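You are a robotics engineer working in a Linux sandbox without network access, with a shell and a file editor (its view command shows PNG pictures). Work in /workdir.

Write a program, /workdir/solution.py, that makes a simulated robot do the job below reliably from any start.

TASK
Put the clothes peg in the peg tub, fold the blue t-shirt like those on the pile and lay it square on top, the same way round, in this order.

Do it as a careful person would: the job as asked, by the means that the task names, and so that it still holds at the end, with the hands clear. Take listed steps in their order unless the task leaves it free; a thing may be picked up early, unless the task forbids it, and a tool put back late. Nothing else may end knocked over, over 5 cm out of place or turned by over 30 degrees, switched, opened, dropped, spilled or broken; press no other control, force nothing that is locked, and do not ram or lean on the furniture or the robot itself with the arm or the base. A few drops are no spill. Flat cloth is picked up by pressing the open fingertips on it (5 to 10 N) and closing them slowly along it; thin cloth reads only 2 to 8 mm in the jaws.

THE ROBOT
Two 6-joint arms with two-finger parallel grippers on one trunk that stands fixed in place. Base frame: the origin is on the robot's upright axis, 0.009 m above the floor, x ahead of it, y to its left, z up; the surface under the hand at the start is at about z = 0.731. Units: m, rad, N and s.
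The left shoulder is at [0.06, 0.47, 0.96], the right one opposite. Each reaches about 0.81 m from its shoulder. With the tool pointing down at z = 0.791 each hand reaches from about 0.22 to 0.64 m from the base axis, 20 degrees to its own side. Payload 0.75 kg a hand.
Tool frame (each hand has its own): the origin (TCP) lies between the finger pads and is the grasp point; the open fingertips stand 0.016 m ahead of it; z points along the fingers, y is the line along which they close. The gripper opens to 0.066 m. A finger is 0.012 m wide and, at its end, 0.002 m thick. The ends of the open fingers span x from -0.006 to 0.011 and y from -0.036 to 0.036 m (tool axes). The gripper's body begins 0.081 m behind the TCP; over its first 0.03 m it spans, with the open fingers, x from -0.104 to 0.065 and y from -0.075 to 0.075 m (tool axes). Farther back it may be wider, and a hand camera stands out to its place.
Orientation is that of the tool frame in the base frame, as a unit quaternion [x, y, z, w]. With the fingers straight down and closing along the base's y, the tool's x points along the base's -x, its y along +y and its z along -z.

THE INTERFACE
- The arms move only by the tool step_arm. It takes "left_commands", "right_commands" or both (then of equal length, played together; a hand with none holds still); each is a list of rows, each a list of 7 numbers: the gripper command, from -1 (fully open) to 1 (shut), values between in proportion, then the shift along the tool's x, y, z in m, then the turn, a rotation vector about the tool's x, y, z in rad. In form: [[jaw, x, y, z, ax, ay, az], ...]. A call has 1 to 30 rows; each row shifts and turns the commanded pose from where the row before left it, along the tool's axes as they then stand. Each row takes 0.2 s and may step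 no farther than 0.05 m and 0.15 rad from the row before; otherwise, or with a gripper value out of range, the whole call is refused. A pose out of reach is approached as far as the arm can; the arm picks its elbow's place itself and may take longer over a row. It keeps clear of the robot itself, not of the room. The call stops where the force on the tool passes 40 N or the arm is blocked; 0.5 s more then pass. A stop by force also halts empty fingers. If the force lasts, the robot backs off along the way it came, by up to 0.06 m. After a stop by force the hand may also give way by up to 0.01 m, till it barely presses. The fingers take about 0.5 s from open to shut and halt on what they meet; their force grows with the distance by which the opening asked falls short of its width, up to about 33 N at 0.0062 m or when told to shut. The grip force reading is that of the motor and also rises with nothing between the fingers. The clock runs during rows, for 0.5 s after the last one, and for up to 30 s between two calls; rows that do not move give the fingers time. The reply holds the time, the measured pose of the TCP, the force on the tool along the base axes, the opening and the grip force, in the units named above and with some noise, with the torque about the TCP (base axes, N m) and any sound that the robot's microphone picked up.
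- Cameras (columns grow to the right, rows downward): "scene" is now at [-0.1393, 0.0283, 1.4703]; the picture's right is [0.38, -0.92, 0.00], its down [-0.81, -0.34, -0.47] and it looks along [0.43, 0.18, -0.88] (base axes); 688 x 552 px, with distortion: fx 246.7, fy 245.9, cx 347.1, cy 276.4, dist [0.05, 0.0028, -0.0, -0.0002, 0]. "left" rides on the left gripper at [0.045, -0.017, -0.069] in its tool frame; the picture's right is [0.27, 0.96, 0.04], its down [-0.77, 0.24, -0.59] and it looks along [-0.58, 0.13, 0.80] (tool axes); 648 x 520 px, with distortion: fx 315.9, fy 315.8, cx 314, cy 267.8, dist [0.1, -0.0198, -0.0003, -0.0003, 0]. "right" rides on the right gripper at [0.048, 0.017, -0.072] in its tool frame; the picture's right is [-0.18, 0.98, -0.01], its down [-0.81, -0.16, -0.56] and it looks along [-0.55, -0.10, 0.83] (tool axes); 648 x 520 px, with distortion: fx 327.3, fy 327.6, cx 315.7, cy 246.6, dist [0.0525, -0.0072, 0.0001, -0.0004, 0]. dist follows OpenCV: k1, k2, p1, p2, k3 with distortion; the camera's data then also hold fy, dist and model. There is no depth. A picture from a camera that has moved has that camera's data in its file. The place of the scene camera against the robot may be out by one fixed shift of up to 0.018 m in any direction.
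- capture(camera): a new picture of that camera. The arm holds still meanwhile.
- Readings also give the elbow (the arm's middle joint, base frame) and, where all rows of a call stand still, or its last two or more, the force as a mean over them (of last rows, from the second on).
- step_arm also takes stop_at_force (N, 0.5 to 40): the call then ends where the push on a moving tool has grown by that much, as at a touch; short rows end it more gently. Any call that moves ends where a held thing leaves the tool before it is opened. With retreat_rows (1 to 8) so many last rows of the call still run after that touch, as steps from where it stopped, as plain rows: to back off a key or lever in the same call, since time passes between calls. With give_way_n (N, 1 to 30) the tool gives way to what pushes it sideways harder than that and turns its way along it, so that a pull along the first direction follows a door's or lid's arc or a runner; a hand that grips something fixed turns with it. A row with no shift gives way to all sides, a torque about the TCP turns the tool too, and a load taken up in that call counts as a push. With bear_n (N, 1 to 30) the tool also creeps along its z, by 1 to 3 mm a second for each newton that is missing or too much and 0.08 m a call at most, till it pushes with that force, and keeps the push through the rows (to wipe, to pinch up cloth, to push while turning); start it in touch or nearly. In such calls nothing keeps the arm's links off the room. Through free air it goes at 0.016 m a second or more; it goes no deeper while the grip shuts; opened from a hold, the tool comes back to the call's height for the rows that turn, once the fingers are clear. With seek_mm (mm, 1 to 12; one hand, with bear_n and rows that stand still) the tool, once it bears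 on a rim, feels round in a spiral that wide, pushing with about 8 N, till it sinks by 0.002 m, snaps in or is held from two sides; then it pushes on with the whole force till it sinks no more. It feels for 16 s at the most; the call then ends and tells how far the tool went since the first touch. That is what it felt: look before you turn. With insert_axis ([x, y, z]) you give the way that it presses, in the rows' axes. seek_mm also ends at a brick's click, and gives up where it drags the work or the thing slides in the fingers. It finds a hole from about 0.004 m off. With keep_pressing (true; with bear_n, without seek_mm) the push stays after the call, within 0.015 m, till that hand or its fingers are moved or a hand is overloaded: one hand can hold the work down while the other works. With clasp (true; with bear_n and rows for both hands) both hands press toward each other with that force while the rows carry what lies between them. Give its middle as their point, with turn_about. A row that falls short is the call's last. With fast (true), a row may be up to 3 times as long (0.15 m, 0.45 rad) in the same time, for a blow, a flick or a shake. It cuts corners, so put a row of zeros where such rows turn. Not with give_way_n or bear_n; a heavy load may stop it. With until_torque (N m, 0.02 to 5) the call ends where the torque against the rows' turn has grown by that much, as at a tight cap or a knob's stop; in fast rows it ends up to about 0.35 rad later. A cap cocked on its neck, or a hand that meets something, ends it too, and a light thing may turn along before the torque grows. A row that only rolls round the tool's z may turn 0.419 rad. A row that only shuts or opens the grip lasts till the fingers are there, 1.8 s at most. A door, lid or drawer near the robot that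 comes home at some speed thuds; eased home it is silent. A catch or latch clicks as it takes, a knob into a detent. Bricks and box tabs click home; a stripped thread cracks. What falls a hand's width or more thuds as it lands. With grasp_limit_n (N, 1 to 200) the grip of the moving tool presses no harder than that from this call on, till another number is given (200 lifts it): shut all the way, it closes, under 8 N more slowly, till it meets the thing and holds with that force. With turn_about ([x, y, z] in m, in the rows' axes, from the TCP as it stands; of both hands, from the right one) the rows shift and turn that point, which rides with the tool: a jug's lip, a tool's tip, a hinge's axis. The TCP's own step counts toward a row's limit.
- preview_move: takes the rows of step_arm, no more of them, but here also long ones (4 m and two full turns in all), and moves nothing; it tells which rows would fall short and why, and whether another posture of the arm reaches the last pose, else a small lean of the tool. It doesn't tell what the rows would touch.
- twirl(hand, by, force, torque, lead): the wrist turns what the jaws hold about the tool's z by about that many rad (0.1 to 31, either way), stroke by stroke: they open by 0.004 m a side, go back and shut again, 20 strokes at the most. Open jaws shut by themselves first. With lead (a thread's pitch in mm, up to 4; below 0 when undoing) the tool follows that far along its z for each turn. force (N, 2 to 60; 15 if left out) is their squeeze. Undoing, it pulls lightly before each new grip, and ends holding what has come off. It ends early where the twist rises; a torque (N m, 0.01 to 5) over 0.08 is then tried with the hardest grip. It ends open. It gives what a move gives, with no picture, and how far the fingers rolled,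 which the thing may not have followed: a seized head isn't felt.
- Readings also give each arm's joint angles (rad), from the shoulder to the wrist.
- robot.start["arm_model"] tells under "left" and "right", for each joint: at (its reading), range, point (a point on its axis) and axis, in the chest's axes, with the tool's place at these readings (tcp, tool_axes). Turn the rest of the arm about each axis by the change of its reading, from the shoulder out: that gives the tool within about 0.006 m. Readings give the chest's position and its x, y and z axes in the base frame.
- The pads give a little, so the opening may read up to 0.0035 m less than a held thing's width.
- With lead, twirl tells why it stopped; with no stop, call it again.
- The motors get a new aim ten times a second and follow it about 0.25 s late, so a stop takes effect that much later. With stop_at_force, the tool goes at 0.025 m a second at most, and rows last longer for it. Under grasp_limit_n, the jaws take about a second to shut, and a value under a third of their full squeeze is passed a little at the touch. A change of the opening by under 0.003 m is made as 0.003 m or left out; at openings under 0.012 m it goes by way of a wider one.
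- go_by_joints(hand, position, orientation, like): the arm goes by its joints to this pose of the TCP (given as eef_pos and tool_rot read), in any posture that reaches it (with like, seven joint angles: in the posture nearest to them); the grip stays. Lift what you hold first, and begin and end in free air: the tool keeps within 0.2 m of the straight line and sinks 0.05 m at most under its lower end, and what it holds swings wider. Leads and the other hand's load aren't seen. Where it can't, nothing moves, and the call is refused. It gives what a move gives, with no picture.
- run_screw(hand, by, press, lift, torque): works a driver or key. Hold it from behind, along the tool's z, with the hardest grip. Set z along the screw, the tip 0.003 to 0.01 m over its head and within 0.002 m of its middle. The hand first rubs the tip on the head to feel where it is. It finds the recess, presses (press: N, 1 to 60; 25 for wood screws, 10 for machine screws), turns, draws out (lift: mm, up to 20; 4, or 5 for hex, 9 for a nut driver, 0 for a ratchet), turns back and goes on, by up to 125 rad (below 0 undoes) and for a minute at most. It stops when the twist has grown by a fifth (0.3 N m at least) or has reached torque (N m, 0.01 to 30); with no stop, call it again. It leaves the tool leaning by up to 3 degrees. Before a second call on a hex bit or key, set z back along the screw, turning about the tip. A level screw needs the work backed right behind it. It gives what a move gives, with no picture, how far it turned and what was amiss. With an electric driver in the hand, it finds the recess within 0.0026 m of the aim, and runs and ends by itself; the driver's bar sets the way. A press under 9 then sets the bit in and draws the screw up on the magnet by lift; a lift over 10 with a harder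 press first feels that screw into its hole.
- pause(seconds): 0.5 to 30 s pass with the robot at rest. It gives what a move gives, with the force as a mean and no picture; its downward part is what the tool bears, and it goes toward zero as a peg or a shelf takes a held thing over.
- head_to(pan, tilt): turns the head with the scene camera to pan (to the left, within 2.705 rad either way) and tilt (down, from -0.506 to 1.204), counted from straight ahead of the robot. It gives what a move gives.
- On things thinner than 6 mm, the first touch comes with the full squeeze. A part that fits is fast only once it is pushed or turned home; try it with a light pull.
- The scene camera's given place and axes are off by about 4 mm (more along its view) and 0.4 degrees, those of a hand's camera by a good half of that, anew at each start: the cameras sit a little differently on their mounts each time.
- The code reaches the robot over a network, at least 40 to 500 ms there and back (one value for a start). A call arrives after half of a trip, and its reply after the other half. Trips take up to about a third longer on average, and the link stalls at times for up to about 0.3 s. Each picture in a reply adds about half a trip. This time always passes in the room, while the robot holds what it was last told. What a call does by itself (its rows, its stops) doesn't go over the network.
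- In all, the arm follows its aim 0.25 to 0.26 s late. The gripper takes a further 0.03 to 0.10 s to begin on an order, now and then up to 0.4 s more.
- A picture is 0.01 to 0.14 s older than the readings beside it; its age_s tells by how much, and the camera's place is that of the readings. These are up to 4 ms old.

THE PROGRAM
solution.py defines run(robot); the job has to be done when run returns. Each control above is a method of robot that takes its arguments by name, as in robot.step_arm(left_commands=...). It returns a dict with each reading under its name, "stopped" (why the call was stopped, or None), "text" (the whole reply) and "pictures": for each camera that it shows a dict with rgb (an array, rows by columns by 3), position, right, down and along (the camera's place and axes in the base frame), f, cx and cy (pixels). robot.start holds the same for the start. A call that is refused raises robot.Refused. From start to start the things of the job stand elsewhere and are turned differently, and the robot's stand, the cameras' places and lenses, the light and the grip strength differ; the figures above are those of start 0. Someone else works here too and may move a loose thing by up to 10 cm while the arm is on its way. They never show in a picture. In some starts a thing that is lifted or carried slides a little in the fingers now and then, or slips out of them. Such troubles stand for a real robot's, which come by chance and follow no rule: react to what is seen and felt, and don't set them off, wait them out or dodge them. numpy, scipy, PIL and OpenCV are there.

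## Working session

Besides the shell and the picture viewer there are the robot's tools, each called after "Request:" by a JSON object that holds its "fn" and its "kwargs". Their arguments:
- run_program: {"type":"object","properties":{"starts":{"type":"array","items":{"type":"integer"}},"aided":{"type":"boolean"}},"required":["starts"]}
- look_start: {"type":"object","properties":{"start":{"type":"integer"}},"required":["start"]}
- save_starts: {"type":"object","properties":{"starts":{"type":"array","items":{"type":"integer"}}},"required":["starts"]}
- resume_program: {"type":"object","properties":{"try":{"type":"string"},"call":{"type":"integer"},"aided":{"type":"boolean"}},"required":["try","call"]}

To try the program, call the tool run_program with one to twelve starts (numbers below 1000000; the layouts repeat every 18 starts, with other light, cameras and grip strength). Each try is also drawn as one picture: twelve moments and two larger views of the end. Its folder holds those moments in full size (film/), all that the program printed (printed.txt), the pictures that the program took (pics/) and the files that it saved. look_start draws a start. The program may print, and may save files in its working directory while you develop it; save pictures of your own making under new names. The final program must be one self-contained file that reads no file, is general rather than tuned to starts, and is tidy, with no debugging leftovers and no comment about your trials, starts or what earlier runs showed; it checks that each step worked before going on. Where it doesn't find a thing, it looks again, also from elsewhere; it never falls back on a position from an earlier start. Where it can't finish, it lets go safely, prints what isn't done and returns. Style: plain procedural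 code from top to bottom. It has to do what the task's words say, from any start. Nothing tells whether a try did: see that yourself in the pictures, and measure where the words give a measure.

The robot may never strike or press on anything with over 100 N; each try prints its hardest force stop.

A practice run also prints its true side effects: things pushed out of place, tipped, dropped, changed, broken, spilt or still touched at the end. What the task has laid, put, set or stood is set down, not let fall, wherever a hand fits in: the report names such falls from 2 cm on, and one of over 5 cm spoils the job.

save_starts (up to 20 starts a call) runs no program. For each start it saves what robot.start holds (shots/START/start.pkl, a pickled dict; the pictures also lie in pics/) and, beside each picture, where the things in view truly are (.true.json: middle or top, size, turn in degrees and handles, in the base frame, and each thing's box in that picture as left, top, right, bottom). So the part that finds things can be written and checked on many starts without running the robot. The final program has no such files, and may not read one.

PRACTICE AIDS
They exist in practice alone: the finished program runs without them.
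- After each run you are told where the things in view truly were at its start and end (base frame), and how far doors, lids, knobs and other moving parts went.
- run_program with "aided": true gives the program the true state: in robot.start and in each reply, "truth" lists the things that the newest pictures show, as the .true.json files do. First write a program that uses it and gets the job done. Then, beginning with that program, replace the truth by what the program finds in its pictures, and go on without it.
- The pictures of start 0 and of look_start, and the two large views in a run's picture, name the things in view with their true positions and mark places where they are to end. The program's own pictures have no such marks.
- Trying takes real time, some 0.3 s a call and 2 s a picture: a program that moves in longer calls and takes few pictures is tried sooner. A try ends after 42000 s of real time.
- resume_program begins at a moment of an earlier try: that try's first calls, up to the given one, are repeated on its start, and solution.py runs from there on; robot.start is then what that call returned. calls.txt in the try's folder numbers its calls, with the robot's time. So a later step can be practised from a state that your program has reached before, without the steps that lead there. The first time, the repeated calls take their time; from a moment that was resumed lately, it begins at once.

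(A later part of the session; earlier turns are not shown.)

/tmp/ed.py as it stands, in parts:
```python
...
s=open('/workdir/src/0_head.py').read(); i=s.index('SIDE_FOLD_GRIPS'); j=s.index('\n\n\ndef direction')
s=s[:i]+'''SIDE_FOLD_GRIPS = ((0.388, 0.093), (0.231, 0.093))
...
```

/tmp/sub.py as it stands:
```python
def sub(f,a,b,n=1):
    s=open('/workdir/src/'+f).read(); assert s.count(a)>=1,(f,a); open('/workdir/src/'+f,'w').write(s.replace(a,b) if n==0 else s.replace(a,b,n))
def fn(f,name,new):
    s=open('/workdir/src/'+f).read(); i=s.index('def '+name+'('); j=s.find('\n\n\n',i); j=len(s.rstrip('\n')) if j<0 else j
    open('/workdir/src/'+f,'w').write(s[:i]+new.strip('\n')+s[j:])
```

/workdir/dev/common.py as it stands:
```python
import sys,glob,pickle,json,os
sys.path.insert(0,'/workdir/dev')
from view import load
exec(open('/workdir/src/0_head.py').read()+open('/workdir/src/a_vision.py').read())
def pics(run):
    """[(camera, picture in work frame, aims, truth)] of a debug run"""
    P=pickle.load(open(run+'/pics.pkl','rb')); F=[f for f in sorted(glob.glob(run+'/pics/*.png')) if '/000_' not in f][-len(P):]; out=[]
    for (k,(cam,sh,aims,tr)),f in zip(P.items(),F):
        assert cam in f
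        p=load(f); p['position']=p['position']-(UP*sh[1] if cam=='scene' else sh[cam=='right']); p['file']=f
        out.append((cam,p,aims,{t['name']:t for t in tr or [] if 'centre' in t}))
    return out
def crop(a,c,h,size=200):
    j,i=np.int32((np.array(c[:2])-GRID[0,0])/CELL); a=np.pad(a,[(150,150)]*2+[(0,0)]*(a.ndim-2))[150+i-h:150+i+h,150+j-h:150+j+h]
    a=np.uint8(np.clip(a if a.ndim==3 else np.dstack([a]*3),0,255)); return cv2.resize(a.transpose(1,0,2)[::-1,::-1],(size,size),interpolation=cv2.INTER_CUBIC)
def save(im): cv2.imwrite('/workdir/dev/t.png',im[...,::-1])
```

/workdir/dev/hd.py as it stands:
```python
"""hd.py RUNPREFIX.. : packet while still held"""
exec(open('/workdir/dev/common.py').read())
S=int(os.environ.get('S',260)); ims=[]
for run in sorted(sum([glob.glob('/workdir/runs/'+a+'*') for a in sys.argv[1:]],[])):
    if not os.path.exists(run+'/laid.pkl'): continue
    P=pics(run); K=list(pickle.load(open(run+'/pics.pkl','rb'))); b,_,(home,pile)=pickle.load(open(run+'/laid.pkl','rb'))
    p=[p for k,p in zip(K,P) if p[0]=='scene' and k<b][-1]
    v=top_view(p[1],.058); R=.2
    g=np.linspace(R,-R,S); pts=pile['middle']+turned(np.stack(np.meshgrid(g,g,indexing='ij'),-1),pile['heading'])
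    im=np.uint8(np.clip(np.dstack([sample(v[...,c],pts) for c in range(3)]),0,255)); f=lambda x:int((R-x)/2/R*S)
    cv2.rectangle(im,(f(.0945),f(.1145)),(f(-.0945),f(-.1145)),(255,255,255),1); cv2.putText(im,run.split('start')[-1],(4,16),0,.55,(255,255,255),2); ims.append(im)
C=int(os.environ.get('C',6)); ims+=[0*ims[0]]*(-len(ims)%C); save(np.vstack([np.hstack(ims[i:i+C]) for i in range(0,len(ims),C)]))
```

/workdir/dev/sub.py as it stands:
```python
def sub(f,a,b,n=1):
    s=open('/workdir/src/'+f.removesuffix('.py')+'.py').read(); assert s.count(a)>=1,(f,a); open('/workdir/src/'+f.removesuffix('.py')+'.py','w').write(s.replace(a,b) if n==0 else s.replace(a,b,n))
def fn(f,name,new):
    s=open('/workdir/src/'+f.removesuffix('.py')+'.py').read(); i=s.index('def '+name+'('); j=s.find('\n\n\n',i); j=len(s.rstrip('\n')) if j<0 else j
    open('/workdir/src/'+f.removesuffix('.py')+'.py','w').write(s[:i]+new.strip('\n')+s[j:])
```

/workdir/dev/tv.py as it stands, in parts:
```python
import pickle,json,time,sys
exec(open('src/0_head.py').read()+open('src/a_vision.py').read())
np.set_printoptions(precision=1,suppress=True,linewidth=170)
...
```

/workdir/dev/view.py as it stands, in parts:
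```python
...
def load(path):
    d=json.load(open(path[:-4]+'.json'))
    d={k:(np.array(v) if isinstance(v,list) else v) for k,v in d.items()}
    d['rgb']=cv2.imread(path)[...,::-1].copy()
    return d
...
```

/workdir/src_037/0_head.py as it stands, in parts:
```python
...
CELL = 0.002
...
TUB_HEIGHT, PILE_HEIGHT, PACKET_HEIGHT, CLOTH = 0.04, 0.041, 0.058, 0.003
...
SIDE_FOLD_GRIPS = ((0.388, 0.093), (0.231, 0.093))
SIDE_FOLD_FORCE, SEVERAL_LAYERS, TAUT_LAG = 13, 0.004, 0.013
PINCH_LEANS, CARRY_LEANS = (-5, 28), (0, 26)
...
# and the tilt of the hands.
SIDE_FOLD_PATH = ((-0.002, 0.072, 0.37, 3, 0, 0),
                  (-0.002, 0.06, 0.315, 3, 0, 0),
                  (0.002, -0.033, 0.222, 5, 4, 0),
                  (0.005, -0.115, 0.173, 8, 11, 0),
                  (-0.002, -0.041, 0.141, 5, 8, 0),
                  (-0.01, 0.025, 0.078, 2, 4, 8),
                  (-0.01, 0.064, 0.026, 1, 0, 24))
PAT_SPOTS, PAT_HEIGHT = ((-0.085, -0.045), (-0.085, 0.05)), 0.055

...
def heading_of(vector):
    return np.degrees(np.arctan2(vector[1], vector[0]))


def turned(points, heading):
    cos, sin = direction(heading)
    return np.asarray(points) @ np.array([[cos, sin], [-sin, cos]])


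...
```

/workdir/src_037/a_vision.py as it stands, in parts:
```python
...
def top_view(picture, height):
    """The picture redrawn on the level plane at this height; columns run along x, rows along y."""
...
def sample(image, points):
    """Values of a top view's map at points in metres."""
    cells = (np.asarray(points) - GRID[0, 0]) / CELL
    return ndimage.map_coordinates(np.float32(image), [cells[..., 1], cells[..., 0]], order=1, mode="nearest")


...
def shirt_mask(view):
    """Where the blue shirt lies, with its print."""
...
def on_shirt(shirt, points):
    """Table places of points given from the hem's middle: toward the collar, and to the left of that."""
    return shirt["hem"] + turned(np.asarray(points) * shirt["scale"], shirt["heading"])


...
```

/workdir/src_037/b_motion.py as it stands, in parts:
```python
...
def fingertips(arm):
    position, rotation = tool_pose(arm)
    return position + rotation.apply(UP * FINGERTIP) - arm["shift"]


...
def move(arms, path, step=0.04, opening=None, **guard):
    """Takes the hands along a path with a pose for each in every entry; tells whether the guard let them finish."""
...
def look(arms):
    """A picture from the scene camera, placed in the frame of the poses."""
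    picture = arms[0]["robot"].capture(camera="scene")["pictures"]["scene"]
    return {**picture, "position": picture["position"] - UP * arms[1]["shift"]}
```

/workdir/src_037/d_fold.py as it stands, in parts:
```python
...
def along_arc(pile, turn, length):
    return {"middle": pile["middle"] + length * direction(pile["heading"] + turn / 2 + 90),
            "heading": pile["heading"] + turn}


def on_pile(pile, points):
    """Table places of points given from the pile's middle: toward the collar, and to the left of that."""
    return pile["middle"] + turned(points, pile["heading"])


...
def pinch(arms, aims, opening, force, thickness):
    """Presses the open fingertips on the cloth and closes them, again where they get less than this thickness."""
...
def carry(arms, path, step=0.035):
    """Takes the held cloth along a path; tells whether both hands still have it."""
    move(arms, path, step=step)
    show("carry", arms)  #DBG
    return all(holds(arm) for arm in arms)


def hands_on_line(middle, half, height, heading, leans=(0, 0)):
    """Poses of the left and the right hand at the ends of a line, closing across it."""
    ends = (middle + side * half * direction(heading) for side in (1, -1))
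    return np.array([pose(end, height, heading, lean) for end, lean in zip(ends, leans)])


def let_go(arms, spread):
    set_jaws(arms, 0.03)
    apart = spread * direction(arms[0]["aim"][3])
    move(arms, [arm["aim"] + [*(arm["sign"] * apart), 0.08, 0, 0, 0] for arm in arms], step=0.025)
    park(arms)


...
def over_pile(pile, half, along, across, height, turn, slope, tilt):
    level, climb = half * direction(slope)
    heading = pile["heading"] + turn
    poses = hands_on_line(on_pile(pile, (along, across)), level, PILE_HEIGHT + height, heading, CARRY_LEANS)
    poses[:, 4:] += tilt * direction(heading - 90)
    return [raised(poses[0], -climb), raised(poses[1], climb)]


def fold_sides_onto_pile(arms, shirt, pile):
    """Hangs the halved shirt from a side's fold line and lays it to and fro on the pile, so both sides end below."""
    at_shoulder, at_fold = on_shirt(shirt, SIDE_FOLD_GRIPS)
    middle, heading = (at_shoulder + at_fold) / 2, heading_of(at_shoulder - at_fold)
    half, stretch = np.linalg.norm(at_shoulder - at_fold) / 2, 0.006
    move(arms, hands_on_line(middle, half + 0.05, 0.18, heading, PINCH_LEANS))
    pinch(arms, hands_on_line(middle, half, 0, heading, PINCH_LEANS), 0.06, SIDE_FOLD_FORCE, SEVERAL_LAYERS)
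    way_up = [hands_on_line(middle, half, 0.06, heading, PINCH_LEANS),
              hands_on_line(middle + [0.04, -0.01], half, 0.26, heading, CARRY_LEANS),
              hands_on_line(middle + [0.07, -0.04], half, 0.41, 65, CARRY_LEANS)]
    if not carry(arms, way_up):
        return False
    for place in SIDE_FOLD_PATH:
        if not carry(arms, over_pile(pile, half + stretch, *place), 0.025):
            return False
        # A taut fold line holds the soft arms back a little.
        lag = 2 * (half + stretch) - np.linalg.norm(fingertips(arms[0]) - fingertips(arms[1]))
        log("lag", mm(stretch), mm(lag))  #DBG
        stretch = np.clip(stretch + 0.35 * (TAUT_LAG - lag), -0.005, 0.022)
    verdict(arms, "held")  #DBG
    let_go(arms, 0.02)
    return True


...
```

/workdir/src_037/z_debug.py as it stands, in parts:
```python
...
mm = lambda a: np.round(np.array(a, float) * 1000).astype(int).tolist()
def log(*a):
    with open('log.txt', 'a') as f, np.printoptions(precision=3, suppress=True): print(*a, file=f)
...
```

View /workdir/dev/t.png

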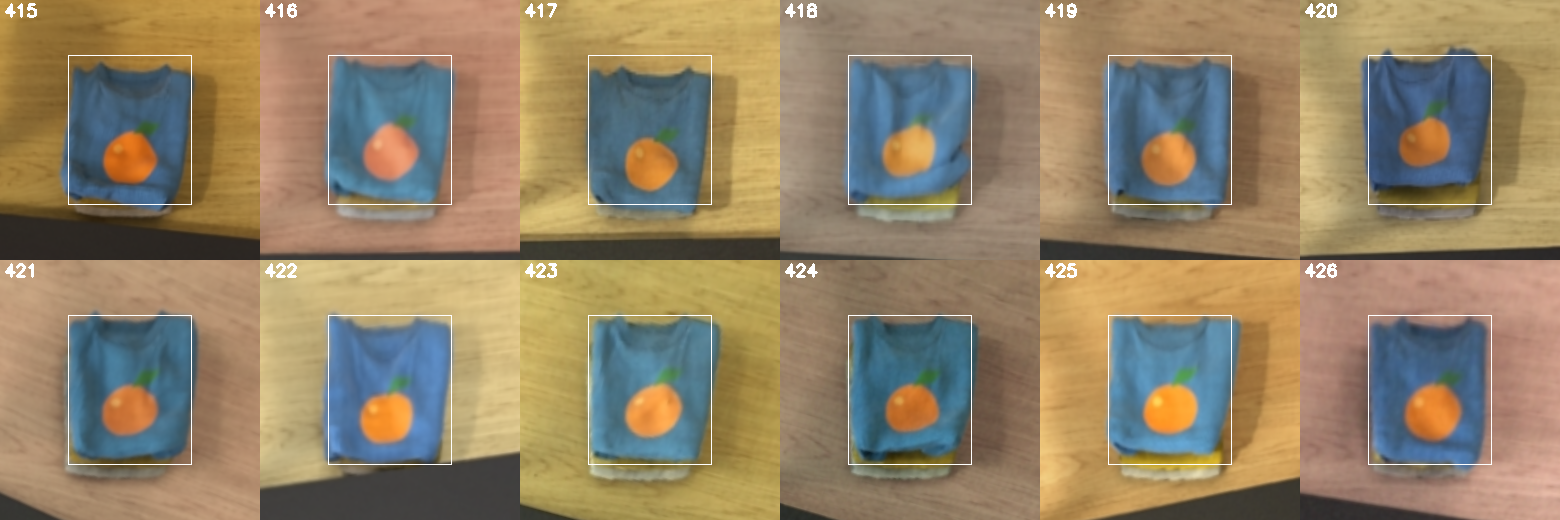

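```bash
cd /workdir && sed -i "s/and k<b\]\[-1\]/and k<b and p[2][0][2]<.1][-1]/" dev/hd.py && python3 dev/hd.py 037
```

```text
(no output)
```

View /workdir/dev/t.png

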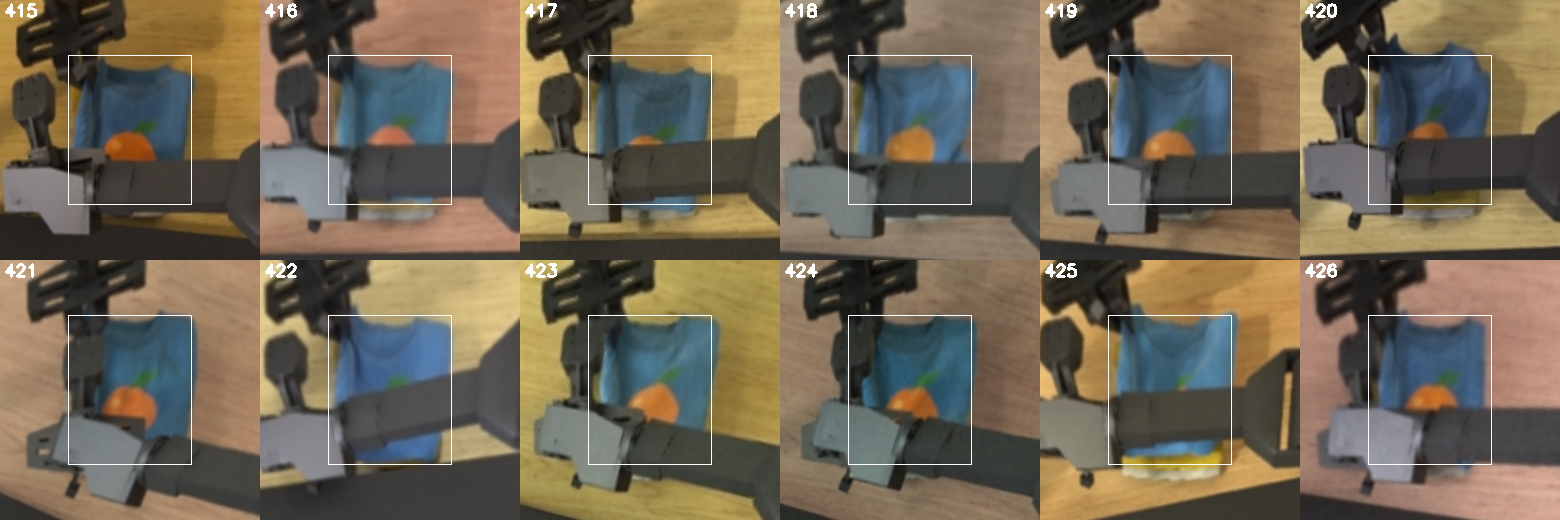

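```bash
cd /workdir && cat > dev/fe.py <<'E'
exec(open('/workdir/dev/common.py').read())
import ast
R=[]
for run in sorted(sum([glob.glob('/workdir/runs/'+a+'*') for a in sys.argv[1:]],[])):
    if not os.path.exists(run+'/laid.pkl'): continue
    P=pics(run); K=list(pickle.load(open(run+'/pics.pkl','rb'))); b,_,(home,pile)=pickle.load(open(run+'/laid.pkl','rb'))
    p=[p for k,p in zip(K,P) if p[0]=='scene' and k<b and p[2][0][2]<.1][-1]
    m=shirt_mask(top_view(p[1],.058))
    lines=np.stack(np.meshgrid(np.arange(.06,.17,.001),np.arange(-.07,.031,.01)),-1)
    e=.06+.001*np.median(sample(m,on_pile(pile,lines)).sum(1)) if 0 else .06+.001*sample(m,pile['middle']+turned(lines,pile['heading'])).sum(1).mean()
    c=np.array(ast.literal_eval(re.search(r'TRUE laid (\[\[.*?\]\])',open(run+'/log.txt').read())[1])); s=np.sort(c[:,0])
    neck=ast.literal_eval(re.search(r'TRUE laid.*neck (\[.*?\])',open(run+'/log.txt').read())[1])
    R.append((e*1000,neck[0],s[:2].mean(),s[2:].mean(),s[0],(s[0]+neck[0])/2,*pile['middle']*1000,pile['heading'])); print(run[-12:],np.int32(np.round(R[-1])))
R=np.array(R); print(R.mean(0).round(),R.std(0).round(),np.corrcoef(R.T)[0].round(2)); k=np.polyfit(R[:,0],R[:,5],1); print(k,(np.polyval(k,R[:,0])-R[:,5]).std())
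E
python3 dev/fe.py 035 036 037
```

```text
035_start394 [ 103  107 -106   98 -124   -8  412  -82   18]
035_start395 [ 109  117 -106  106 -110    4  396  -74   15]
035_start396 [ 106  108 -112  100 -113   -2  376  -98    1]
035_start397 [  95  101 -112   94 -126  -12  338  -88    6]
035_start398 [ 108  110 -118  106 -119   -4  374 -104    1]
035_start399 [ 107  114 -112  104 -120   -3  362  -98   -1]
035_start400 [ 106  108 -111   98 -114   -3  382  -86    4]
035_start401 [ 104  111 -110  104 -115   -2  378  -80    3]
035_start402 [ 108  106 -100   97 -117   -6  378 -100    0]
035_start403 [  92   98 -124   86 -129  -16  420  -72   21]
035_start404 [ 105  111 -108  104 -112    0  302 -120   -8]
035_start406 [ 108  112 -108  107 -108    2  412  -64   17]
036_start400 [  96  107 -113   98 -124   -8  382  -84    4]
036_start402 [ 108  111 -102  104 -109    1  380 -100    0]
036_start405 [ 101  106 -116   96 -116   -5  416  -76   14]
036_start406 [ 104  106 -110   99 -114   -4  412  -64   17]
036_start407 [  97  103 -107   90 -117   -7  348 -104  -10]
036_start408 [ 105  110 -112  102 -113   -2  388 -100   10]
036_start409 [ 113  107 -112   96 -118   -6  370 -114   -6]
036_start410 [ 116  116 -100  106 -100    8  370  -92   -4]
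036_start411 [  98  101 -108   92 -117   -8  352 -102  -10]
036_start412 [ 113  113 -110  108 -117   -2  410  -72   18]
036_start413 [ 120  112 -105  106 -106    3  392  -82   11]
036_start414 [ 106  112 -109  104 -111    0  380  -86    5]
037_start415 [  95  101 -123   90 -134  -16  336  -84    6]
037_start416 [ 100  106 -110   98 -123   -8  376  -90   -1]
037_start417 [  91   93 -130   86 -139  -23  360  -96   -1]
037_start418 [ 100  105  -89   92 -103    1  384  -82    3]
037_start419 [ 102  105 -115   94 -122   -8  382  -92    5]
037_start420 [ 122  120  -99  114 -102    9  374 -100   -2]
037_start421 [ 110  112 -110  101 -111    0  422  -76   24]
037_start422 [ 104  101 -116   91 -121  -10  320 -118   -8]
037_start423 [ 105  109 -118   98 -123   -7  414  -62   15]
037_start424 [ 105  108 -110   98 -113   -2  408  -72   16]
037_start425 [ 107  109 -106  100 -108    0  352  -94  -12]
037_start426 [ 101  102 -122   97 -124  -11  382  -96    9]
[ 105.  108. -111.   99. -116.   -4.  379.  -89.    5.] [ 7.  5.  8.  6.  8.  6. 28. 14. 10.] [ 1.    0.84  0.52  0.82  0.74  0.83  0.17 -0.07  0.  ]
[  0.78323682 -86.34831919] 3.6626826687901164
```

```bash
cd /workdir && python3 - <<'E'
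exec(open('/workdir/dev/sub.py').read())
s=open('src/0_head.py').read(); i=s.index('SIDE_FOLD_PATH = '); j=s.index('PAT_SPOTS')
open('src/0_head.py','w').write(s[:i]+'''SIDE_FOLD_PATH = ((0.002, 0.072, 0.37, 3, 0, 0),
                  (0.002, 0.06, 0.315, 3, 0, 0),
                  (0.006, -0.033, 0.222, 5, 4, 0),
                  (0.009, -0.115, 0.173, 8, 11, 0),
                  (0.002, -0.041, 0.141, 5, 8, 0),
                  (-0.006, 0.025, 0.078, 2, 4, 8),
                  (-0.006, 0.064, 0.026, 1, 0, 24))
LAY_TURN, COLLAR_EDGE, COLLAR_PLAY = 4, 0.11, 0.012
'''+s[j:])
fn('d_fold','fold_sides_onto_pile','''
def carry_over_pile(arms, pile, half, stretch, path):
    """Takes the held fold along a path, keeping it taut; gives the stretch that this needs, or None if it slips."""
    for place in path:
        if not carry(arms, over_pile(pile, half + stretch, *place), 0.025):
            return None
        # A taut fold line holds the soft arms back a little.
        lag = 2 * (half + stretch) - np.linalg.norm(fingertips(arms[0]) - fingertips(arms[1]))
        log("lag", mm(stretch), mm(lag))  #DBG
        stretch = np.clip(stretch + 0.35 * (TAUT_LAG - lag), -0.005, 0.022)
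    return stretch


def collar_shortfall(picture, pile):
    """How far the collar edge of the shirt, which the hands still hold, falls short of the pile's."""
    mask = shirt_mask(top_view(picture, PACKET_HEIGHT))
    lines = np.stack(np.meshgrid(np.arange(-0.04, 0.04, CELL), np.linspace(-0.07, 0.03, 11)), axis=-1)
    covered = 0 if mask is None else sample(mask, on_pile(pile, lines + [COLLAR_EDGE, 0])).mean()
    return 0.04 - 0.08 * covered if covered else 0


def fold_sides_onto_pile(arms, shirt, pile):
    """Hangs the halved shirt from a side's fold line and lays it to and fro on the pile, so both sides end below."""
    at_shoulder, at_fold = on_shirt(shirt, SIDE_FOLD_GRIPS)
    middle, heading = (at_shoulder + at_fold) / 2, heading_of(at_shoulder - at_fold)
    half = np.linalg.norm(at_shoulder - at_fold) / 2
    move(arms, hands_on_line(middle, half + 0.05, 0.18, heading, PINCH_LEANS))
    pinch(arms, hands_on_line(middle, half, 0, heading, PINCH_LEANS), 0.06, SIDE_FOLD_FORCE, SEVERAL_LAYERS)
    way_up = [hands_on_line(middle, half, 0.06, heading, PINCH_LEANS),
              hands_on_line(middle + [0.04, -0.01], half, 0.26, heading, CARRY_LEANS),
              hands_on_line(middle + [0.07, -0.04], half, 0.41, 65, CARRY_LEANS)]
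    if not carry(arms, way_up):
        return False
    aim = along_arc(pile, LAY_TURN, 0)
    stretch = carry_over_pile(arms, aim, half, 0.006, SIDE_FOLD_PATH)
    shortfall = collar_shortfall(look(arms), pile)
    log("shortfall", mm(shortfall))  #DBG
    if stretch is not None and abs(shortfall) > COLLAR_PLAY:
        once_more = np.array(SIDE_FOLD_PATH) + [0.8 * shortfall, 0, 0, 0, 0, 0]
        stretch = carry_over_pile(arms, aim, half, stretch, [*SIDE_FOLD_PATH[-2::-1], *once_more])
        log("shortfall", mm(collar_shortfall(look(arms), pile)))  #DBG
    if stretch is None:
        return False
    let_go(arms, 0.02)
    return True
''')
E
cat > /tmp/x.py <<'E'
SIDE=False
VARIANTS={s:dict(U=[a,b],LAY_TURN=6+2*a,COLLAR_PLAY=-1 if b>0 else .012) for s,(a,b) in {415:(1,1),416:(1,-1),417:(-1,1),418:(-1,1),419:(-1,-1),420:(1,1),421:(-1,-1),422:(1,-1),423:(-1,1),424:(1,-1),425:(-1,-1),426:(1,1)}.items()}
E
python3 dev/b.py /tmp/x.py
```

```text
(no output)
```

Request:
{"fn": "run_program", "kwargs": {"starts": [415,416,417,418,419,420,421,422,423,424,425,426], "aided": true}}

```text
start 415: the program ran to its end; ended at 357 s after 230 calls; force stops 0; side effects: none; picture: runs/038_start415/film.png
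truly, at the start (base frame, m): clothes peg middle [0.644, -0.111, 0.742], turned 12.0 degrees; peg tub top [0.457, 0.377, 0.737], turned -50.0 degrees; blue t-shirt middle [0.414, 0.082, 0.736], its own corners (two of the hem, then the upper outer ends) [[0.658, -0.051, 0.735], [0.618, 0.278, 0.735], [0.378, 0.163, 0.748], [0.321, -0.174, 0.735]], the middle of its top edge [0.213, 0.07, 0.735], 95% lying open; folded yellow t-shirt middle [0.395, -0.312, 0.764], turned -77.0 degrees; peg tub middle [0.457, 0.377, 0.752], turned -50.0 degrees; folded white t-shirt middle [0.394, -0.304, 0.743], turned -79.0 degrees; oil bottle middle [0.283, 0.422, 0.786], turned -77.0 degrees; vinegar bottle middle [0.372, 0.475, 0.786], turned -89.0 degrees; red cap middle [0.425, 0.536, 0.744], turned -118.0 degrees
truly, at the end (base frame, m): clothes peg middle [0.453, 0.368, 0.745], turned -142.0 degrees; peg tub top [0.457, 0.377, 0.737], turned -50.0 degrees; blue t-shirt middle [0.386, -0.309, 0.787], its own corners (two of the hem, then the upper outer ends) [[0.459, -0.263, 0.776], [0.456, -0.308, 0.779], [0.405, -0.267, 0.775], [0.43, -0.322, 0.784]], the middle of its top edge [0.51, -0.292, 0.776], 30% lying open; vinegar bottle middle [0.372, 0.475, 0.786], turned -89.0 degrees; oil bottle middle [0.283, 0.422, 0.786], turned -77.0 degrees; red cap middle [0.425, 0.536, 0.744], turned -118.0 degrees; peg tub middle [0.457, 0.377, 0.752], turned -50.0 degrees; folded yellow t-shirt middle [0.399, -0.312, 0.764], turned -80.0 degrees; folded white t-shirt middle [0.399, -0.305, 0.743], turned -80.0 degrees; cruet leaflet middle [0.646, 0.759, 0.856], turned -84.0 degrees

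start 416: the program ran to its end; ended at 360 s after 215 calls; force stops 0; side effects: none; picture: runs/038_start416/film.png
truly, at the start (base frame, m): clothes peg middle [0.546, -0.133, 0.743], turned 3.0 degrees; peg tub top [0.541, 0.366, 0.739], turned -102.0 degrees; blue t-shirt middle [0.437, 0.065, 0.737], its own corners (two of the hem, then the upper outer ends) [[0.673, -0.096, 0.737], [0.666, 0.237, 0.737], [0.318, 0.315, 0.738], [0.328, -0.189, 0.738]], the middle of its top edge [0.235, 0.061, 0.737], 100% lying open; oil bottle middle [0.385, 0.476, 0.79], turned -104.0 degrees; peg tub middle [0.541, 0.366, 0.754], turned -102.0 degrees; vinegar bottle middle [0.465, 0.481, 0.79], turned -73.0 degrees; shaker cap middle [0.246, 0.43, 0.745], turned -131.0 degrees; folded yellow t-shirt middle [0.37, -0.349, 0.766], turned -97.0 degrees; folded white t-shirt middle [0.368, -0.351, 0.745], turned -100.0 degrees; shaker cap middle [0.224, 0.555, 0.745], turned -72.0 degrees; red cap middle [0.538, 0.557, 0.746], turned -97.0 degrees; cruet stand middle [0.378, 0.609, 0.809], turned -89.0 degrees; pepper shaker middle [0.256, 0.617, 0.763], turned -100.0 degrees
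truly, at the end (base frame, m): clothes peg middle [0.54, 0.367, 0.747], turned 171.0 degrees; peg tub top [0.542, 0.365, 0.739], turned -102.0 degrees; blue t-shirt middle [0.376, -0.344, 0.79], its own corners (two of the hem, then the upper outer ends) [[0.466, -0.316, 0.778], [0.467, -0.376, 0.782], [0.45, -0.318, 0.78], [0.382, -0.38, 0.786]], the middle of its top edge [0.485, -0.341, 0.778], 28% lying open; vinegar bottle middle [0.465, 0.481, 0.79], turned -73.0 degrees; folded yellow t-shirt middle [0.373, -0.349, 0.766], turned -99.0 degrees; folded white t-shirt middle [0.372, -0.354, 0.745], turned -99.0 degrees; red cap middle [0.538, 0.557, 0.746], turned -97.0 degrees; peg tub middle [0.542, 0.365, 0.754], turned -102.0 degrees; cruet leaflet middle [0.734, 0.712, 0.867], turned -89.0 degrees

start 417: the program ran to its end; ended at 334 s after 219 calls; force stops 0; side effects: none; picture: runs/038_start417/film.png
truly, at the start (base frame, m): clothes peg middle [0.485, -0.141, 0.743], turned -14.0 degrees; peg tub top [0.563, 0.371, 0.739], turned -56.0 degrees; blue t-shirt middle [0.428, 0.075, 0.739], its own corners (two of the hem, then the upper outer ends) [[0.664, -0.081, 0.737], [0.643, 0.25, 0.737], [0.29, 0.312, 0.737], [0.368, -0.065, 0.763]], the middle of its top edge [0.224, 0.053, 0.737], 94% lying open; oil bottle middle [0.339, 0.437, 0.786], turned -117.0 degrees; vinegar bottle middle [0.426, 0.437, 0.786], turned -137.0 degrees; folded yellow t-shirt middle [0.405, -0.332, 0.766], turned -72.0 degrees; shaker cap middle [0.233, 0.454, 0.744], turned -75.0 degrees; peg tub middle [0.563, 0.371, 0.755], turned -56.0 degrees; folded white t-shirt middle [0.403, -0.323, 0.745], turned -75.0 degrees; shaker cap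 middle [0.237, 0.524, 0.744], turned -95.0 degrees
truly, at the end (base frame, m): clothes peg middle [0.56, 0.373, 0.747], turned -148.0 degrees; peg tub top [0.563, 0.372, 0.739], turned -56.0 degrees; blue t-shirt middle [0.401, -0.33, 0.788], its own corners (two of the hem, then the upper outer ends) [[0.478, -0.266, 0.779], [0.489, -0.324, 0.778], [0.425, -0.276, 0.778], [0.427, -0.355, 0.785]], the middle of its top edge [0.507, -0.287, 0.778], 28% lying open; vinegar bottle middle [0.426, 0.437, 0.786], turned -137.0 degrees; cruet stand middle [0.351, 0.621, 0.803], turned -66.0 degrees; red cap middle [0.471, 0.603, 0.745], turned -105.0 degrees; folded yellow t-shirt middle [0.405, -0.332, 0.766], turned -73.0 degrees; folded white t-shirt middle [0.407, -0.326, 0.745], turned -74.0 degrees; peg tub middle [0.563, 0.372, 0.755], turned -56.0 degrees; cruet leaflet middle [0.699, 0.727, 0.872], turned -87.0 degrees

start 418: the program ran to its end; ended at 331 s after 228 calls; force stops 0; side effects: none; picture: runs/038_start418/film.png
truly, at the start (base frame, m): clothes peg middle [0.592, -0.2, 0.746], turned -7.0 degrees; peg tub top [0.566, 0.3, 0.742], turned -87.0 degrees; blue t-shirt middle [0.417, 0.041, 0.741], its own corners (two of the hem, then the upper outer ends) [[0.644, -0.13, 0.74], [0.652, 0.202, 0.741], [0.308, 0.265, 0.746], [0.295, -0.207, 0.741]], the middle of its top edge [0.215, 0.048, 0.74], 100% lying open; shaker cap middle [0.25, 0.414, 0.747], turned -47.0 degrees; vinegar bottle middle [0.375, 0.447, 0.788], turned -32.0 degrees; peg tub middle [0.566, 0.3, 0.758], turned -87.0 degrees; oil bottle middle [0.304, 0.463, 0.788], turned -53.0 degrees; folded yellow t-shirt middle [0.379, -0.334, 0.77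], turned -100.0 degrees; folded white t-shirt middle [0.378, -0.336, 0.748], turned -103.0 degrees
truly, at the end (base frame, m): clothes peg middle [0.558, 0.298, 0.75], turned -180.0 degrees; peg tub top [0.566, 0.3, 0.742], turned -87.0 degrees; blue t-shirt middle [0.387, -0.315, 0.794], its own corners (two of the hem, then the upper outer ends) [[0.481, -0.305, 0.782], [0.47, -0.338, 0.781], [0.441, -0.29, 0.781], [0.383, -0.354, 0.8]], the middle of its top edge [0.499, -0.332, 0.78], 28% lying open; red cap middle [0.542, 0.523, 0.748], turned -49.0 degrees; folded yellow t-shirt middle [0.385, -0.319, 0.77], turned -100.0 degrees; folded white t-shirt middle [0.383, -0.322, 0.748], turned -100.0 degrees; peg tub middle [0.566, 0.3, 0.758], turned -87.0 degrees; cruet leaflet middle [0.743, 0.674, 0.872], turned -91.0 degrees

start 419: the program ran to its end; ended at 360 s after 219 calls; force stops 0; side effects: none; picture: runs/038_start419/film.png
truly, at the start (base frame, m): clothes peg middle [0.441, -0.191, 0.742], turned -42.0 degrees; peg tub top [0.654, 0.258, 0.737], turned -93.0 degrees; blue t-shirt middle [0.434, 0.04, 0.737], its own corners (two of the hem, then the upper outer ends) [[0.646, -0.152, 0.735], [0.675, 0.18, 0.736], [0.337, 0.294, 0.736], [0.269, -0.148, 0.735]], the middle of its top edge [0.285, 0.085, 0.745], 95% lying open; oil bottle middle [0.375, 0.422, 0.786], turned -102.0 degrees; vinegar bottle middle [0.472, 0.387, 0.786], turned -61.0 degrees; shaker cap middle [0.262, 0.411, 0.743], turned -105.0 degrees; folded yellow t-shirt middle [0.377, -0.36, 0.765], turned -99.0 degrees; folded white t-shirt middle [0.375, -0.361, 0.744], turned -101.0 degrees; peg tub middle [0.654, 0.258, 0.752], turned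 -93.0 degrees; shaker cap middle [0.267, 0.51, 0.743], turned -81.0 degrees
truly, at the end (base frame, m): clothes peg middle [0.655, 0.261, 0.746], turned -180.0 degrees; peg tub top [0.655, 0.258, 0.737], turned -93.0 degrees; blue t-shirt middle [0.379, -0.364, 0.79], its own corners (two of the hem, then the upper outer ends) [[0.473, -0.35, 0.777], [0.454, -0.385, 0.782], [0.426, -0.337, 0.776], [0.4, -0.401, 0.793]], the middle of its top edge [0.493, -0.385, 0.777], 28% lying open; folded yellow t-shirt middle [0.383, -0.365, 0.765], turned -103.0 degrees; folded white t-shirt middle [0.381, -0.37, 0.744], turned -104.0 degrees

start 420: the program ran to its end; ended at 351 s after 243 calls; force stops 0; side effects: none; picture: runs/038_start420/film.png
truly, at the start (base frame, m): clothes peg middle [0.554, -0.206, 0.743], turned 8.0 degrees; peg tub top [0.588, 0.268, 0.738], turned -111.0 degrees; blue t-shirt middle [0.446, 0.021, 0.736], its own corners (two of the hem, then the upper outer ends) [[0.664, -0.163, 0.736], [0.689, 0.169, 0.736], [0.35, 0.281, 0.737], [0.312, -0.222, 0.737]], the middle of its top edge [0.243, 0.036, 0.736], 100% lying open; folded yellow t-shirt middle [0.366, -0.365, 0.765], turned -94.0 degrees; folded white t-shirt middle [0.365, -0.362, 0.744], turned -97.0 degrees; oil bottle middle [0.403, 0.398, 0.788], turned -90.0 degrees; shaker cap middle [0.282, 0.401, 0.744], turned -75.0 degrees; vinegar bottle middle [0.507, 0.378, 0.788], turned -96.0 degrees; peg tub middle [0.588, 0.268, 0.754], turned -111.0 degrees
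truly, at the end (base frame, m): clothes peg middle [0.605, 0.276, 0.747], turned 165.0 degrees; peg tub top [0.595, 0.274, 0.738], turned -112.0 degrees; blue t-shirt middle [0.354, -0.364, 0.788], its own corners (two of the hem, then the upper outer ends) [[0.44, -0.339, 0.777], [0.424, -0.366, 0.79], [0.394, -0.329, 0.776], [0.378, -0.4, 0.787]], the middle of its top edge [0.477, -0.364, 0.782], 30% lying open; folded yellow t-shirt middle [0.374, -0.362, 0.765], turned -100.0 degrees; vinegar bottle middle [0.507, 0.378, 0.788], turned -96.0 degrees; peg tub middle [0.595, 0.274, 0.754], turned -112.0 degrees

start 421: the program ran to its end; ended at 424 s after 209 calls; force stops 0; side effects: none; picture: runs/038_start421/film.png
truly, at the start (base frame, m): clothes peg middle [0.531, -0.106, 0.747], turned -3.0 degrees; peg tub top [0.492, 0.349, 0.743], turned -72.0 degrees; blue t-shirt middle [0.413, 0.095, 0.741], its own corners (two of the hem, then the upper outer ends) [[0.656, -0.054, 0.74], [0.632, 0.278, 0.741], [0.28, 0.339, 0.742], [0.317, -0.165, 0.742]], the middle of its top edge [0.211, 0.081, 0.74], 100% lying open; peg tub middle [0.492, 0.349, 0.758], turned -72.0 degrees; oil bottle middle [0.293, 0.474, 0.795], turned -75.0 degrees; folded yellow t-shirt middle [0.49, -0.296, 0.77], turned -76.0 degrees; folded white t-shirt middle [0.489, -0.287, 0.749], turned -79.0 degrees; vinegar bottle middle [0.393, 0.504, 0.795], turned -79.0 degrees; shaker cap middle [0.236, 0.525, 0.749], turned -75.0 degrees
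truly, at the end (base frame, m): clothes peg middle [0.491, 0.349, 0.751], turned -166.0 degrees; peg tub top [0.492, 0.349, 0.743], turned -72.0 degrees; blue t-shirt middle [0.485, -0.293, 0.794], its own corners (two of the hem, then the upper outer ends) [[0.558, -0.26, 0.787], [0.564, -0.277, 0.796], [0.518, -0.249, 0.781], [0.528, -0.328, 0.797]], the middle of its top edge [0.598, -0.269, 0.782], 28% lying open; vinegar bottle middle [0.393, 0.504, 0.795], turned -79.0 degrees; peg tub middle [0.492, 0.349, 0.758], turned -72.0 degrees; folded yellow t-shirt middle [0.491, -0.293, 0.77], turned -81.0 degrees; folded white t-shirt middle [0.492, -0.288, 0.749], turned -81.0 degrees; cruet leaflet middle [0.676, 0.756, 0.877], turned -86.0 degrees

start 422: the program ran to its end; ended at 323 s after 217 calls; force stops 0; side effects: none; picture: runs/038_start422/film.png
truly, at the start (base frame, m): clothes peg middle [0.557, -0.214, 0.743], turned 4.0 degrees; peg tub top [0.546, 0.357, 0.74], turned -119.0 degrees; blue t-shirt middle [0.423, 0.035, 0.739], its own corners (two of the hem, then the upper outer ends) [[0.647, -0.137, 0.737], [0.655, 0.195, 0.737], [0.308, 0.286, 0.738], [0.38, -0.118, 0.762]], the middle of its top edge [0.223, 0.033, 0.737], 98% lying open; oil bottle middle [0.353, 0.422, 0.786], turned -133.0 degrees; folded yellow t-shirt middle [0.329, -0.361, 0.767], turned -86.0 degrees; vinegar bottle middle [0.444, 0.428, 0.786], turned -67.0 degrees; folded white t-shirt middle [0.33, -0.355, 0.745], turned -89.0 degrees; peg tub middle [0.546, 0.357, 0.756], turned -119.0 degrees; shaker cap middle [0.234, 0.447, 0.744], turned -44.0 degrees; shaker cap middle [0.244, 0.534, 0.744], turned -78.0 degrees; pepper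 shaker middle [0.259, 0.594, 0.761], turned -58.0 degrees; cruet stand middle [0.407, 0.59, 0.803], turned -78.0 degrees
truly, at the end (base frame, m): clothes peg middle [0.549, 0.367, 0.747], turned 145.0 degrees; peg tub top [0.546, 0.357, 0.74], turned -119.0 degrees; blue t-shirt middle [0.324, -0.359, 0.79], its own corners (two of the hem, then the upper outer ends) [[0.394, -0.313, 0.782], [0.4, -0.35, 0.786], [0.391, -0.315, 0.779], [0.345, -0.388, 0.794]], the middle of its top edge [0.441, -0.333, 0.778], 30% lying open; folded yellow t-shirt middle [0.327, -0.36, 0.767], turned -85.0 degrees; red cap middle [0.491, 0.47, 0.746], turned -111.0 degrees; peg tub middle [0.546, 0.357, 0.756], turned -119.0 degrees; cruet leaflet middle [0.747, 0.667, 0.865], turned -92.0 degrees

start 423: the program ran to its end; ended at 451 s after 251 calls; force stops 0; side effects: none; picture: runs/038_start423/film.png
truly, at the start (base frame, m): clothes peg middle [0.447, -0.157, 0.743], turned 21.0 degrees; peg tub top [0.397, 0.353, 0.738], turned -85.0 degrees; blue t-shirt middle [0.411, 0.063, 0.737], its own corners (two of the hem, then the upper outer ends) [[0.641, -0.107, 0.736], [0.636, 0.226, 0.737], [0.288, 0.306, 0.736], [0.382, -0.036, 0.765]], the middle of its top edge [0.207, 0.051, 0.736], 96% lying open; peg tub middle [0.397, 0.353, 0.755], turned -85.0 degrees; oil bottle middle [0.346, 0.472, 0.786], turned -85.0 degrees; vinegar bottle middle [0.438, 0.467, 0.786], turned -110.0 degrees; folded yellow t-shirt middle [0.429, -0.324, 0.766], turned -92.0 degrees; folded white t-shirt middle [0.427, -0.324, 0.744], turned -94.0 degrees
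truly, at the end (base frame, m): clothes peg middle [0.398, 0.352, 0.747], turned -174.0 degrees; peg tub top [0.399, 0.352, 0.738], turned -85.0 degrees; blue t-shirt middle [0.432, -0.325, 0.788], its own corners (two of the hem, then the upper outer ends) [[0.521, -0.286, 0.777], [0.5, -0.319, 0.779], [0.485, -0.29, 0.777], [0.456, -0.352, 0.786]], the middle of its top edge [0.551, -0.317, 0.776], 31% lying open; oil bottle middle [0.346, 0.472, 0.786], turned -85.0 degrees; vinegar bottle middle [0.438, 0.467, 0.786], turned -110.0 degrees; cruet stand middle [0.342, 0.616, 0.804], turned -95.0 degrees; peg tub middle [0.399, 0.352, 0.755], turned -85.0 degrees; folded yellow t-shirt middle [0.436, -0.319, 0.766], turned -88.0 degrees; folded white t-shirt middle [0.435, -0.317, 0.744], turned -89.0 degrees; cruet leaflet middle [0.699, 0.704, 0.869], turned -88.0 degrees

start 424: the program ran to its end; ended at 365 s after 243 calls; force stops 0; side effects: none; picture: runs/038_start424/film.png
truly, at the start (base frame, m): clothes peg middle [0.481, -0.145, 0.749], turned -36.0 degrees; peg tub top [0.57, 0.334, 0.745], turned -81.0 degrees; blue t-shirt middle [0.435, 0.069, 0.744], its own corners (two of the hem, then the upper outer ends) [[0.66, -0.109, 0.743], [0.671, 0.224, 0.743], [0.327, 0.32, 0.743], [0.313, -0.063, 0.762]], the middle of its top edge [0.233, 0.069, 0.743], 100% lying open; oil bottle middle [0.34, 0.419, 0.797], turned -100.0 degrees; folded yellow t-shirt middle [0.45, -0.346, 0.772], turned -89.0 degrees; shaker cap middle [0.254, 0.444, 0.751], turned -135.0 degrees; folded white t-shirt middle [0.448, -0.342, 0.751], turned -92.0 degrees; peg tub middle [0.57, 0.334, 0.761], turned -81.0 degrees; vinegar bottle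 middle [0.465, 0.495, 0.797], turned -93.0 degrees
truly, at the end (base frame, m): clothes peg middle [0.563, 0.334, 0.753], turned -172.0 degrees; peg tub top [0.571, 0.335, 0.745], turned -81.0 degrees; blue t-shirt middle [0.45, -0.348, 0.796], its own corners (two of the hem, then the upper outer ends) [[0.528, -0.306, 0.786], [0.537, -0.344, 0.786], [0.506, -0.297, 0.784], [0.484, -0.379, 0.797]], the middle of its top edge [0.566, -0.335, 0.783], 29% lying open; vinegar bottle middle [0.465, 0.495, 0.797], turned -93.0 degrees; folded yellow t-shirt middle [0.454, -0.341, 0.772], turned -91.0 degrees; folded white t-shirt middle [0.454, -0.34, 0.751], turned -90.0 degrees; peg tub middle [0.571, 0.335, 0.761], turned -81.0 degrees

start 425: the program ran to its end; ended at 434 s after 260 calls; force stops 0; side effects: none; picture: runs/038_start425/film.png
truly, at the start (base frame, m): clothes peg middle [0.557, -0.247, 0.756], turned -19.0 degrees; peg tub top [0.514, 0.291, 0.752], turned -111.0 degrees; blue t-shirt middle [0.417, -0.033, 0.751], its own corners (two of the hem, then the upper outer ends) [[0.638, -0.214, 0.75], [0.568, -0.014, 0.775], [0.324, 0.23, 0.751], [0.287, -0.273, 0.75]], the middle of its top edge [0.218, -0.015, 0.75], 99% lying open; folded yellow t-shirt middle [0.383, -0.418, 0.779], turned -74.0 degrees; folded white t-shirt middle [0.381, -0.414, 0.758], turned -76.0 degrees; oil bottle middle [0.366, 0.344, 0.804], turned -129.0 degrees; vinegar bottle middle [0.442, 0.38, 0.804], turned -94.0 degrees; shaker cap middle [0.251, 0.384, 0.758], turned -48.0 degrees; peg tub middle [0.514, 0.291, 0.769], turned -111.0 degrees; shaker cap middle [0.292, 0.463, 0.758], turned -94.0 degrees; red cap middle [0.514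, 0.405, 0.759], turned -51.0 degrees
truly, at the end (base frame, m): clothes peg middle [0.517, 0.298, 0.76], turned 160.0 degrees; peg tub top [0.517, 0.292, 0.752], turned -111.0 degrees; blue t-shirt middle [0.381, -0.423, 0.803], its own corners (two of the hem, then the upper outer ends) [[0.451, -0.369, 0.791], [0.454, -0.408, 0.794], [0.438, -0.383, 0.791], [0.403, -0.454, 0.809]], the middle of its top edge [0.494, -0.388, 0.791], 30% lying open; folded yellow t-shirt middle [0.387, -0.417, 0.779], turned -74.0 degrees; red cap middle [0.514, 0.405, 0.759], turned -51.0 degrees; peg tub middle [0.517, 0.292, 0.769], turned -111.0 degrees; cruet leaflet middle [0.776, 0.586, 0.876], turned -94.0 degrees

start 426: the program ran to its end; ended at 328 s after 232 calls; force stops 0; side effects: none; picture: runs/038_start426/film.png
truly, at the start (base frame, m): clothes peg middle [0.462, -0.138, 0.746], turned 12.0 degrees; peg tub top [0.472, 0.372, 0.742], turned -57.0 degrees; blue t-shirt middle [0.41, 0.064, 0.74], its own corners (two of the hem, then the upper outer ends) [[0.65, -0.091, 0.74], [0.634, 0.242, 0.74], [0.284, 0.311, 0.741], [0.308, -0.193, 0.741]], the middle of its top edge [0.208, 0.055, 0.74], 100% lying open; peg tub middle [0.472, 0.372, 0.759], turned -57.0 degrees; oil bottle middle [0.323, 0.46, 0.788], turned -103.0 degrees; vinegar bottle middle [0.427, 0.47, 0.788], turned -69.0 degrees; folded yellow t-shirt middle [0.421, -0.323, 0.769], turned -84.0 degrees; folded white t-shirt middle [0.421, -0.318, 0.748], turned -87.0 degrees; red cap middle [0.464, 0.592, 0.748], turned -126.0 degrees; cruet stand middle [0.321, 0.615, 0.805], turned -97.0 degrees; pepper shaker middle [0.213, 0.609, 0.763], turned -72.0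 degrees
truly, at the end (base frame, m): clothes peg middle [0.474, 0.375, 0.75], turned -144.0 degrees; peg tub top [0.473, 0.372, 0.742], turned -57.0 degrees; blue t-shirt middle [0.41, -0.327, 0.793], its own corners (two of the hem, then the upper outer ends) [[0.49, -0.29, 0.781], [0.484, -0.318, 0.783], [0.465, -0.289, 0.781], [0.453, -0.358, 0.797]], the middle of its top edge [0.524, -0.296, 0.781], 29% lying open; oil bottle middle [0.323, 0.46, 0.788], turned -103.0 degrees; vinegar bottle middle [0.427, 0.47, 0.788], turned -69.0 degrees; cruet stand middle [0.321, 0.615, 0.805], turned -97.0 degrees; red cap middle [0.464, 0.592, 0.748], turned -126.0 degrees; folded yellow t-shirt middle [0.42, -0.325, 0.769], turned -85.0 degrees; peg tub middle [0.473, 0.372, 0.759], turned -57.0 degrees; folded white t-shirt middle [0.423, -0.321, 0.748], turned -85.0 degrees; green cap middle [0.468, 0.702, 0.748], turned -85.0 degrees; cruet leaflet middle [0.69, 0.718, 0.863], turned -87.0 degrees
```

```bash
cd /workdir && python3 dev/m.py 038 2>&1 | tail -30; for d in runs/038_*; do echo $d $(grep -h shortfall $d/log.txt) $(grep -h "TRUE end" $d/log.txt | sed 's/own.*top/top/'); grep -h "!\|FAIL\|CRASH" $d/log.txt | cut -c1-140; done
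```

```text
415 R [-85 -84 -83] L [102 104 104] N [-115 -111 -108] F [112 113 113] pr [-23   1] fill 94 top 32 neck [113, 0] ++
416 R [-75 -88 -90] L [ 86  96 101] N [ -93 -104 -110] F [122 118 110] pr [-30  -9] fill 90 top 41 neck [109, 25] +-
417 R [-89 -90 -89] L [93 96 99] N [ -89 -100 -107] F [113 102 101] pr [-34   0] fill 92 top 38 neck [110, 15] -+
418 R [-68 -86 -91] L [104  99  93] N [-89 -98 -97] F [120 104 115] pr [-30   2] fill 88 top 46 neck [114, 7] -+
419 R [-79 -92 -89] L [ 92  97 102] N [-105 -107 -108] F [118 115 107] pr [-30  -6] fill 91 top 49 neck [112, 5] --
420 R [-101  -97  -84] L [ 82  94 106] N [-115 -124 -132] F [126 108  92] pr [-46 -13] fill 88 top 32 neck [101, 17] ++
421 R [-77 -86 -89] L [ 90  97 101] N [-111 -113 -115] F [132 106 109] pr [-35  -7] fill 88 top 35 neck [109, 6] --
422 R [-90 -93 -94] L [ 86  96 104] N [-102 -110 -113] F [134 110 107] pr [-25  -9] fill 89 top 38 neck [115, 19] +-
423 R [ -87  -98 -102] L [94 98 97] N [-103 -105 -102] F [112 107 113] pr [-32  -7] fill 93 top 39 neck [115, -1] -+
424 R [-94 -97 -94] L [ 73  87 100] N [-100 -106 -116] F [121 102 111] pr [-31 -25] fill 89 top 35 neck [111, 7] +-
425 R [ -83  -99 -108] L [87 94 92] N [-112 -113 -114] F [120 114 105] pr [-22  -9] fill 88 top 38 neck [111, 0] --
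426 R [-96 -97 -93] L [ 89 100 109] N [-106 -111 -123] F [123 116 102] pr [-38  -2] fill 91 top 36 neck [105, 20] ++
mean [ -85  -92  -92   90   96  101 -103 -109 -112  121  110  107  -31   -7
   90   38] 
sd   [9 5 7 8 4 5 9 7 9 7 5 6 6 7 2 5]
runs/038_start415 shortfall 5 shortfall 3 TRUE end [[-117, -84], [107, -91], [94, 105], [-110, 89]] neck [113, 0] top 32
runs/038_start416 shortfall -7 TRUE end [[121, -83], [88, 106], [-110, 79], [-90, -73]] neck [109, 25] top 41
runs/038_start417 shortfall 10 shortfall 1 TRUE end [[-91, -82], [110, -87], [90, 103], [-107, 84]] neck [111, 13] top 38
runs/038_start418 shortfall 2 shortfall -3 TRUE end [[111, -90], [104, 92], [-96, 96], [-96, -61]] neck [115, 7] top 46
runs/038_start419 shortfall 1 TRUE end [[109, -85], [97, 101], [-102, 84], [-70, -94]] neck [112, 5] top 49
runs/038_start420 shortfall -28 shortfall -12 TRUE end [[-113, -96], [110, -70], [70, 104], [-133, 60]] neck [102, 16] top 32
runs/038_start421 shortfall -9 TRUE end [[-112, -73], [116, -70], [93, 103], [-118, 75]] neck [109, 7] top 35
runs/038_start422 shortfall -12 TRUE end [[-98, -87], [128, -68], [91, 108], [-117, 73]] neck [116, 17] top 38
runs/038_start423 shortfall 6 shortfall 2 TRUE end [[-108, -78], [106, -112], [103, 92], [-100, 84]] neck [115, -2] top 39
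    ! drawn in right [0.258 0.306 0.29  0.    0.    0.   ]
    ! drawn in right [0.258 0.306 0.29  0.    0.    0.   ]
runs/038_start424 shortfall -4 TRUE end [[-95, -96], [123, -91], [82, 98], [-122, 53]] neck [112, 8] top 35
runs/038_start425 shortfall -14 shortfall 1 TRUE end [[-119, -70], [108, -109], [99, 87], [-111, 76]] neck [111, -2] top 38
runs/038_start426 shortfall -4 shortfall -1 TRUE end [[-99, -92], [111, -65], [77, 110], [-118, 75]] neck [106, 20] top 35
```

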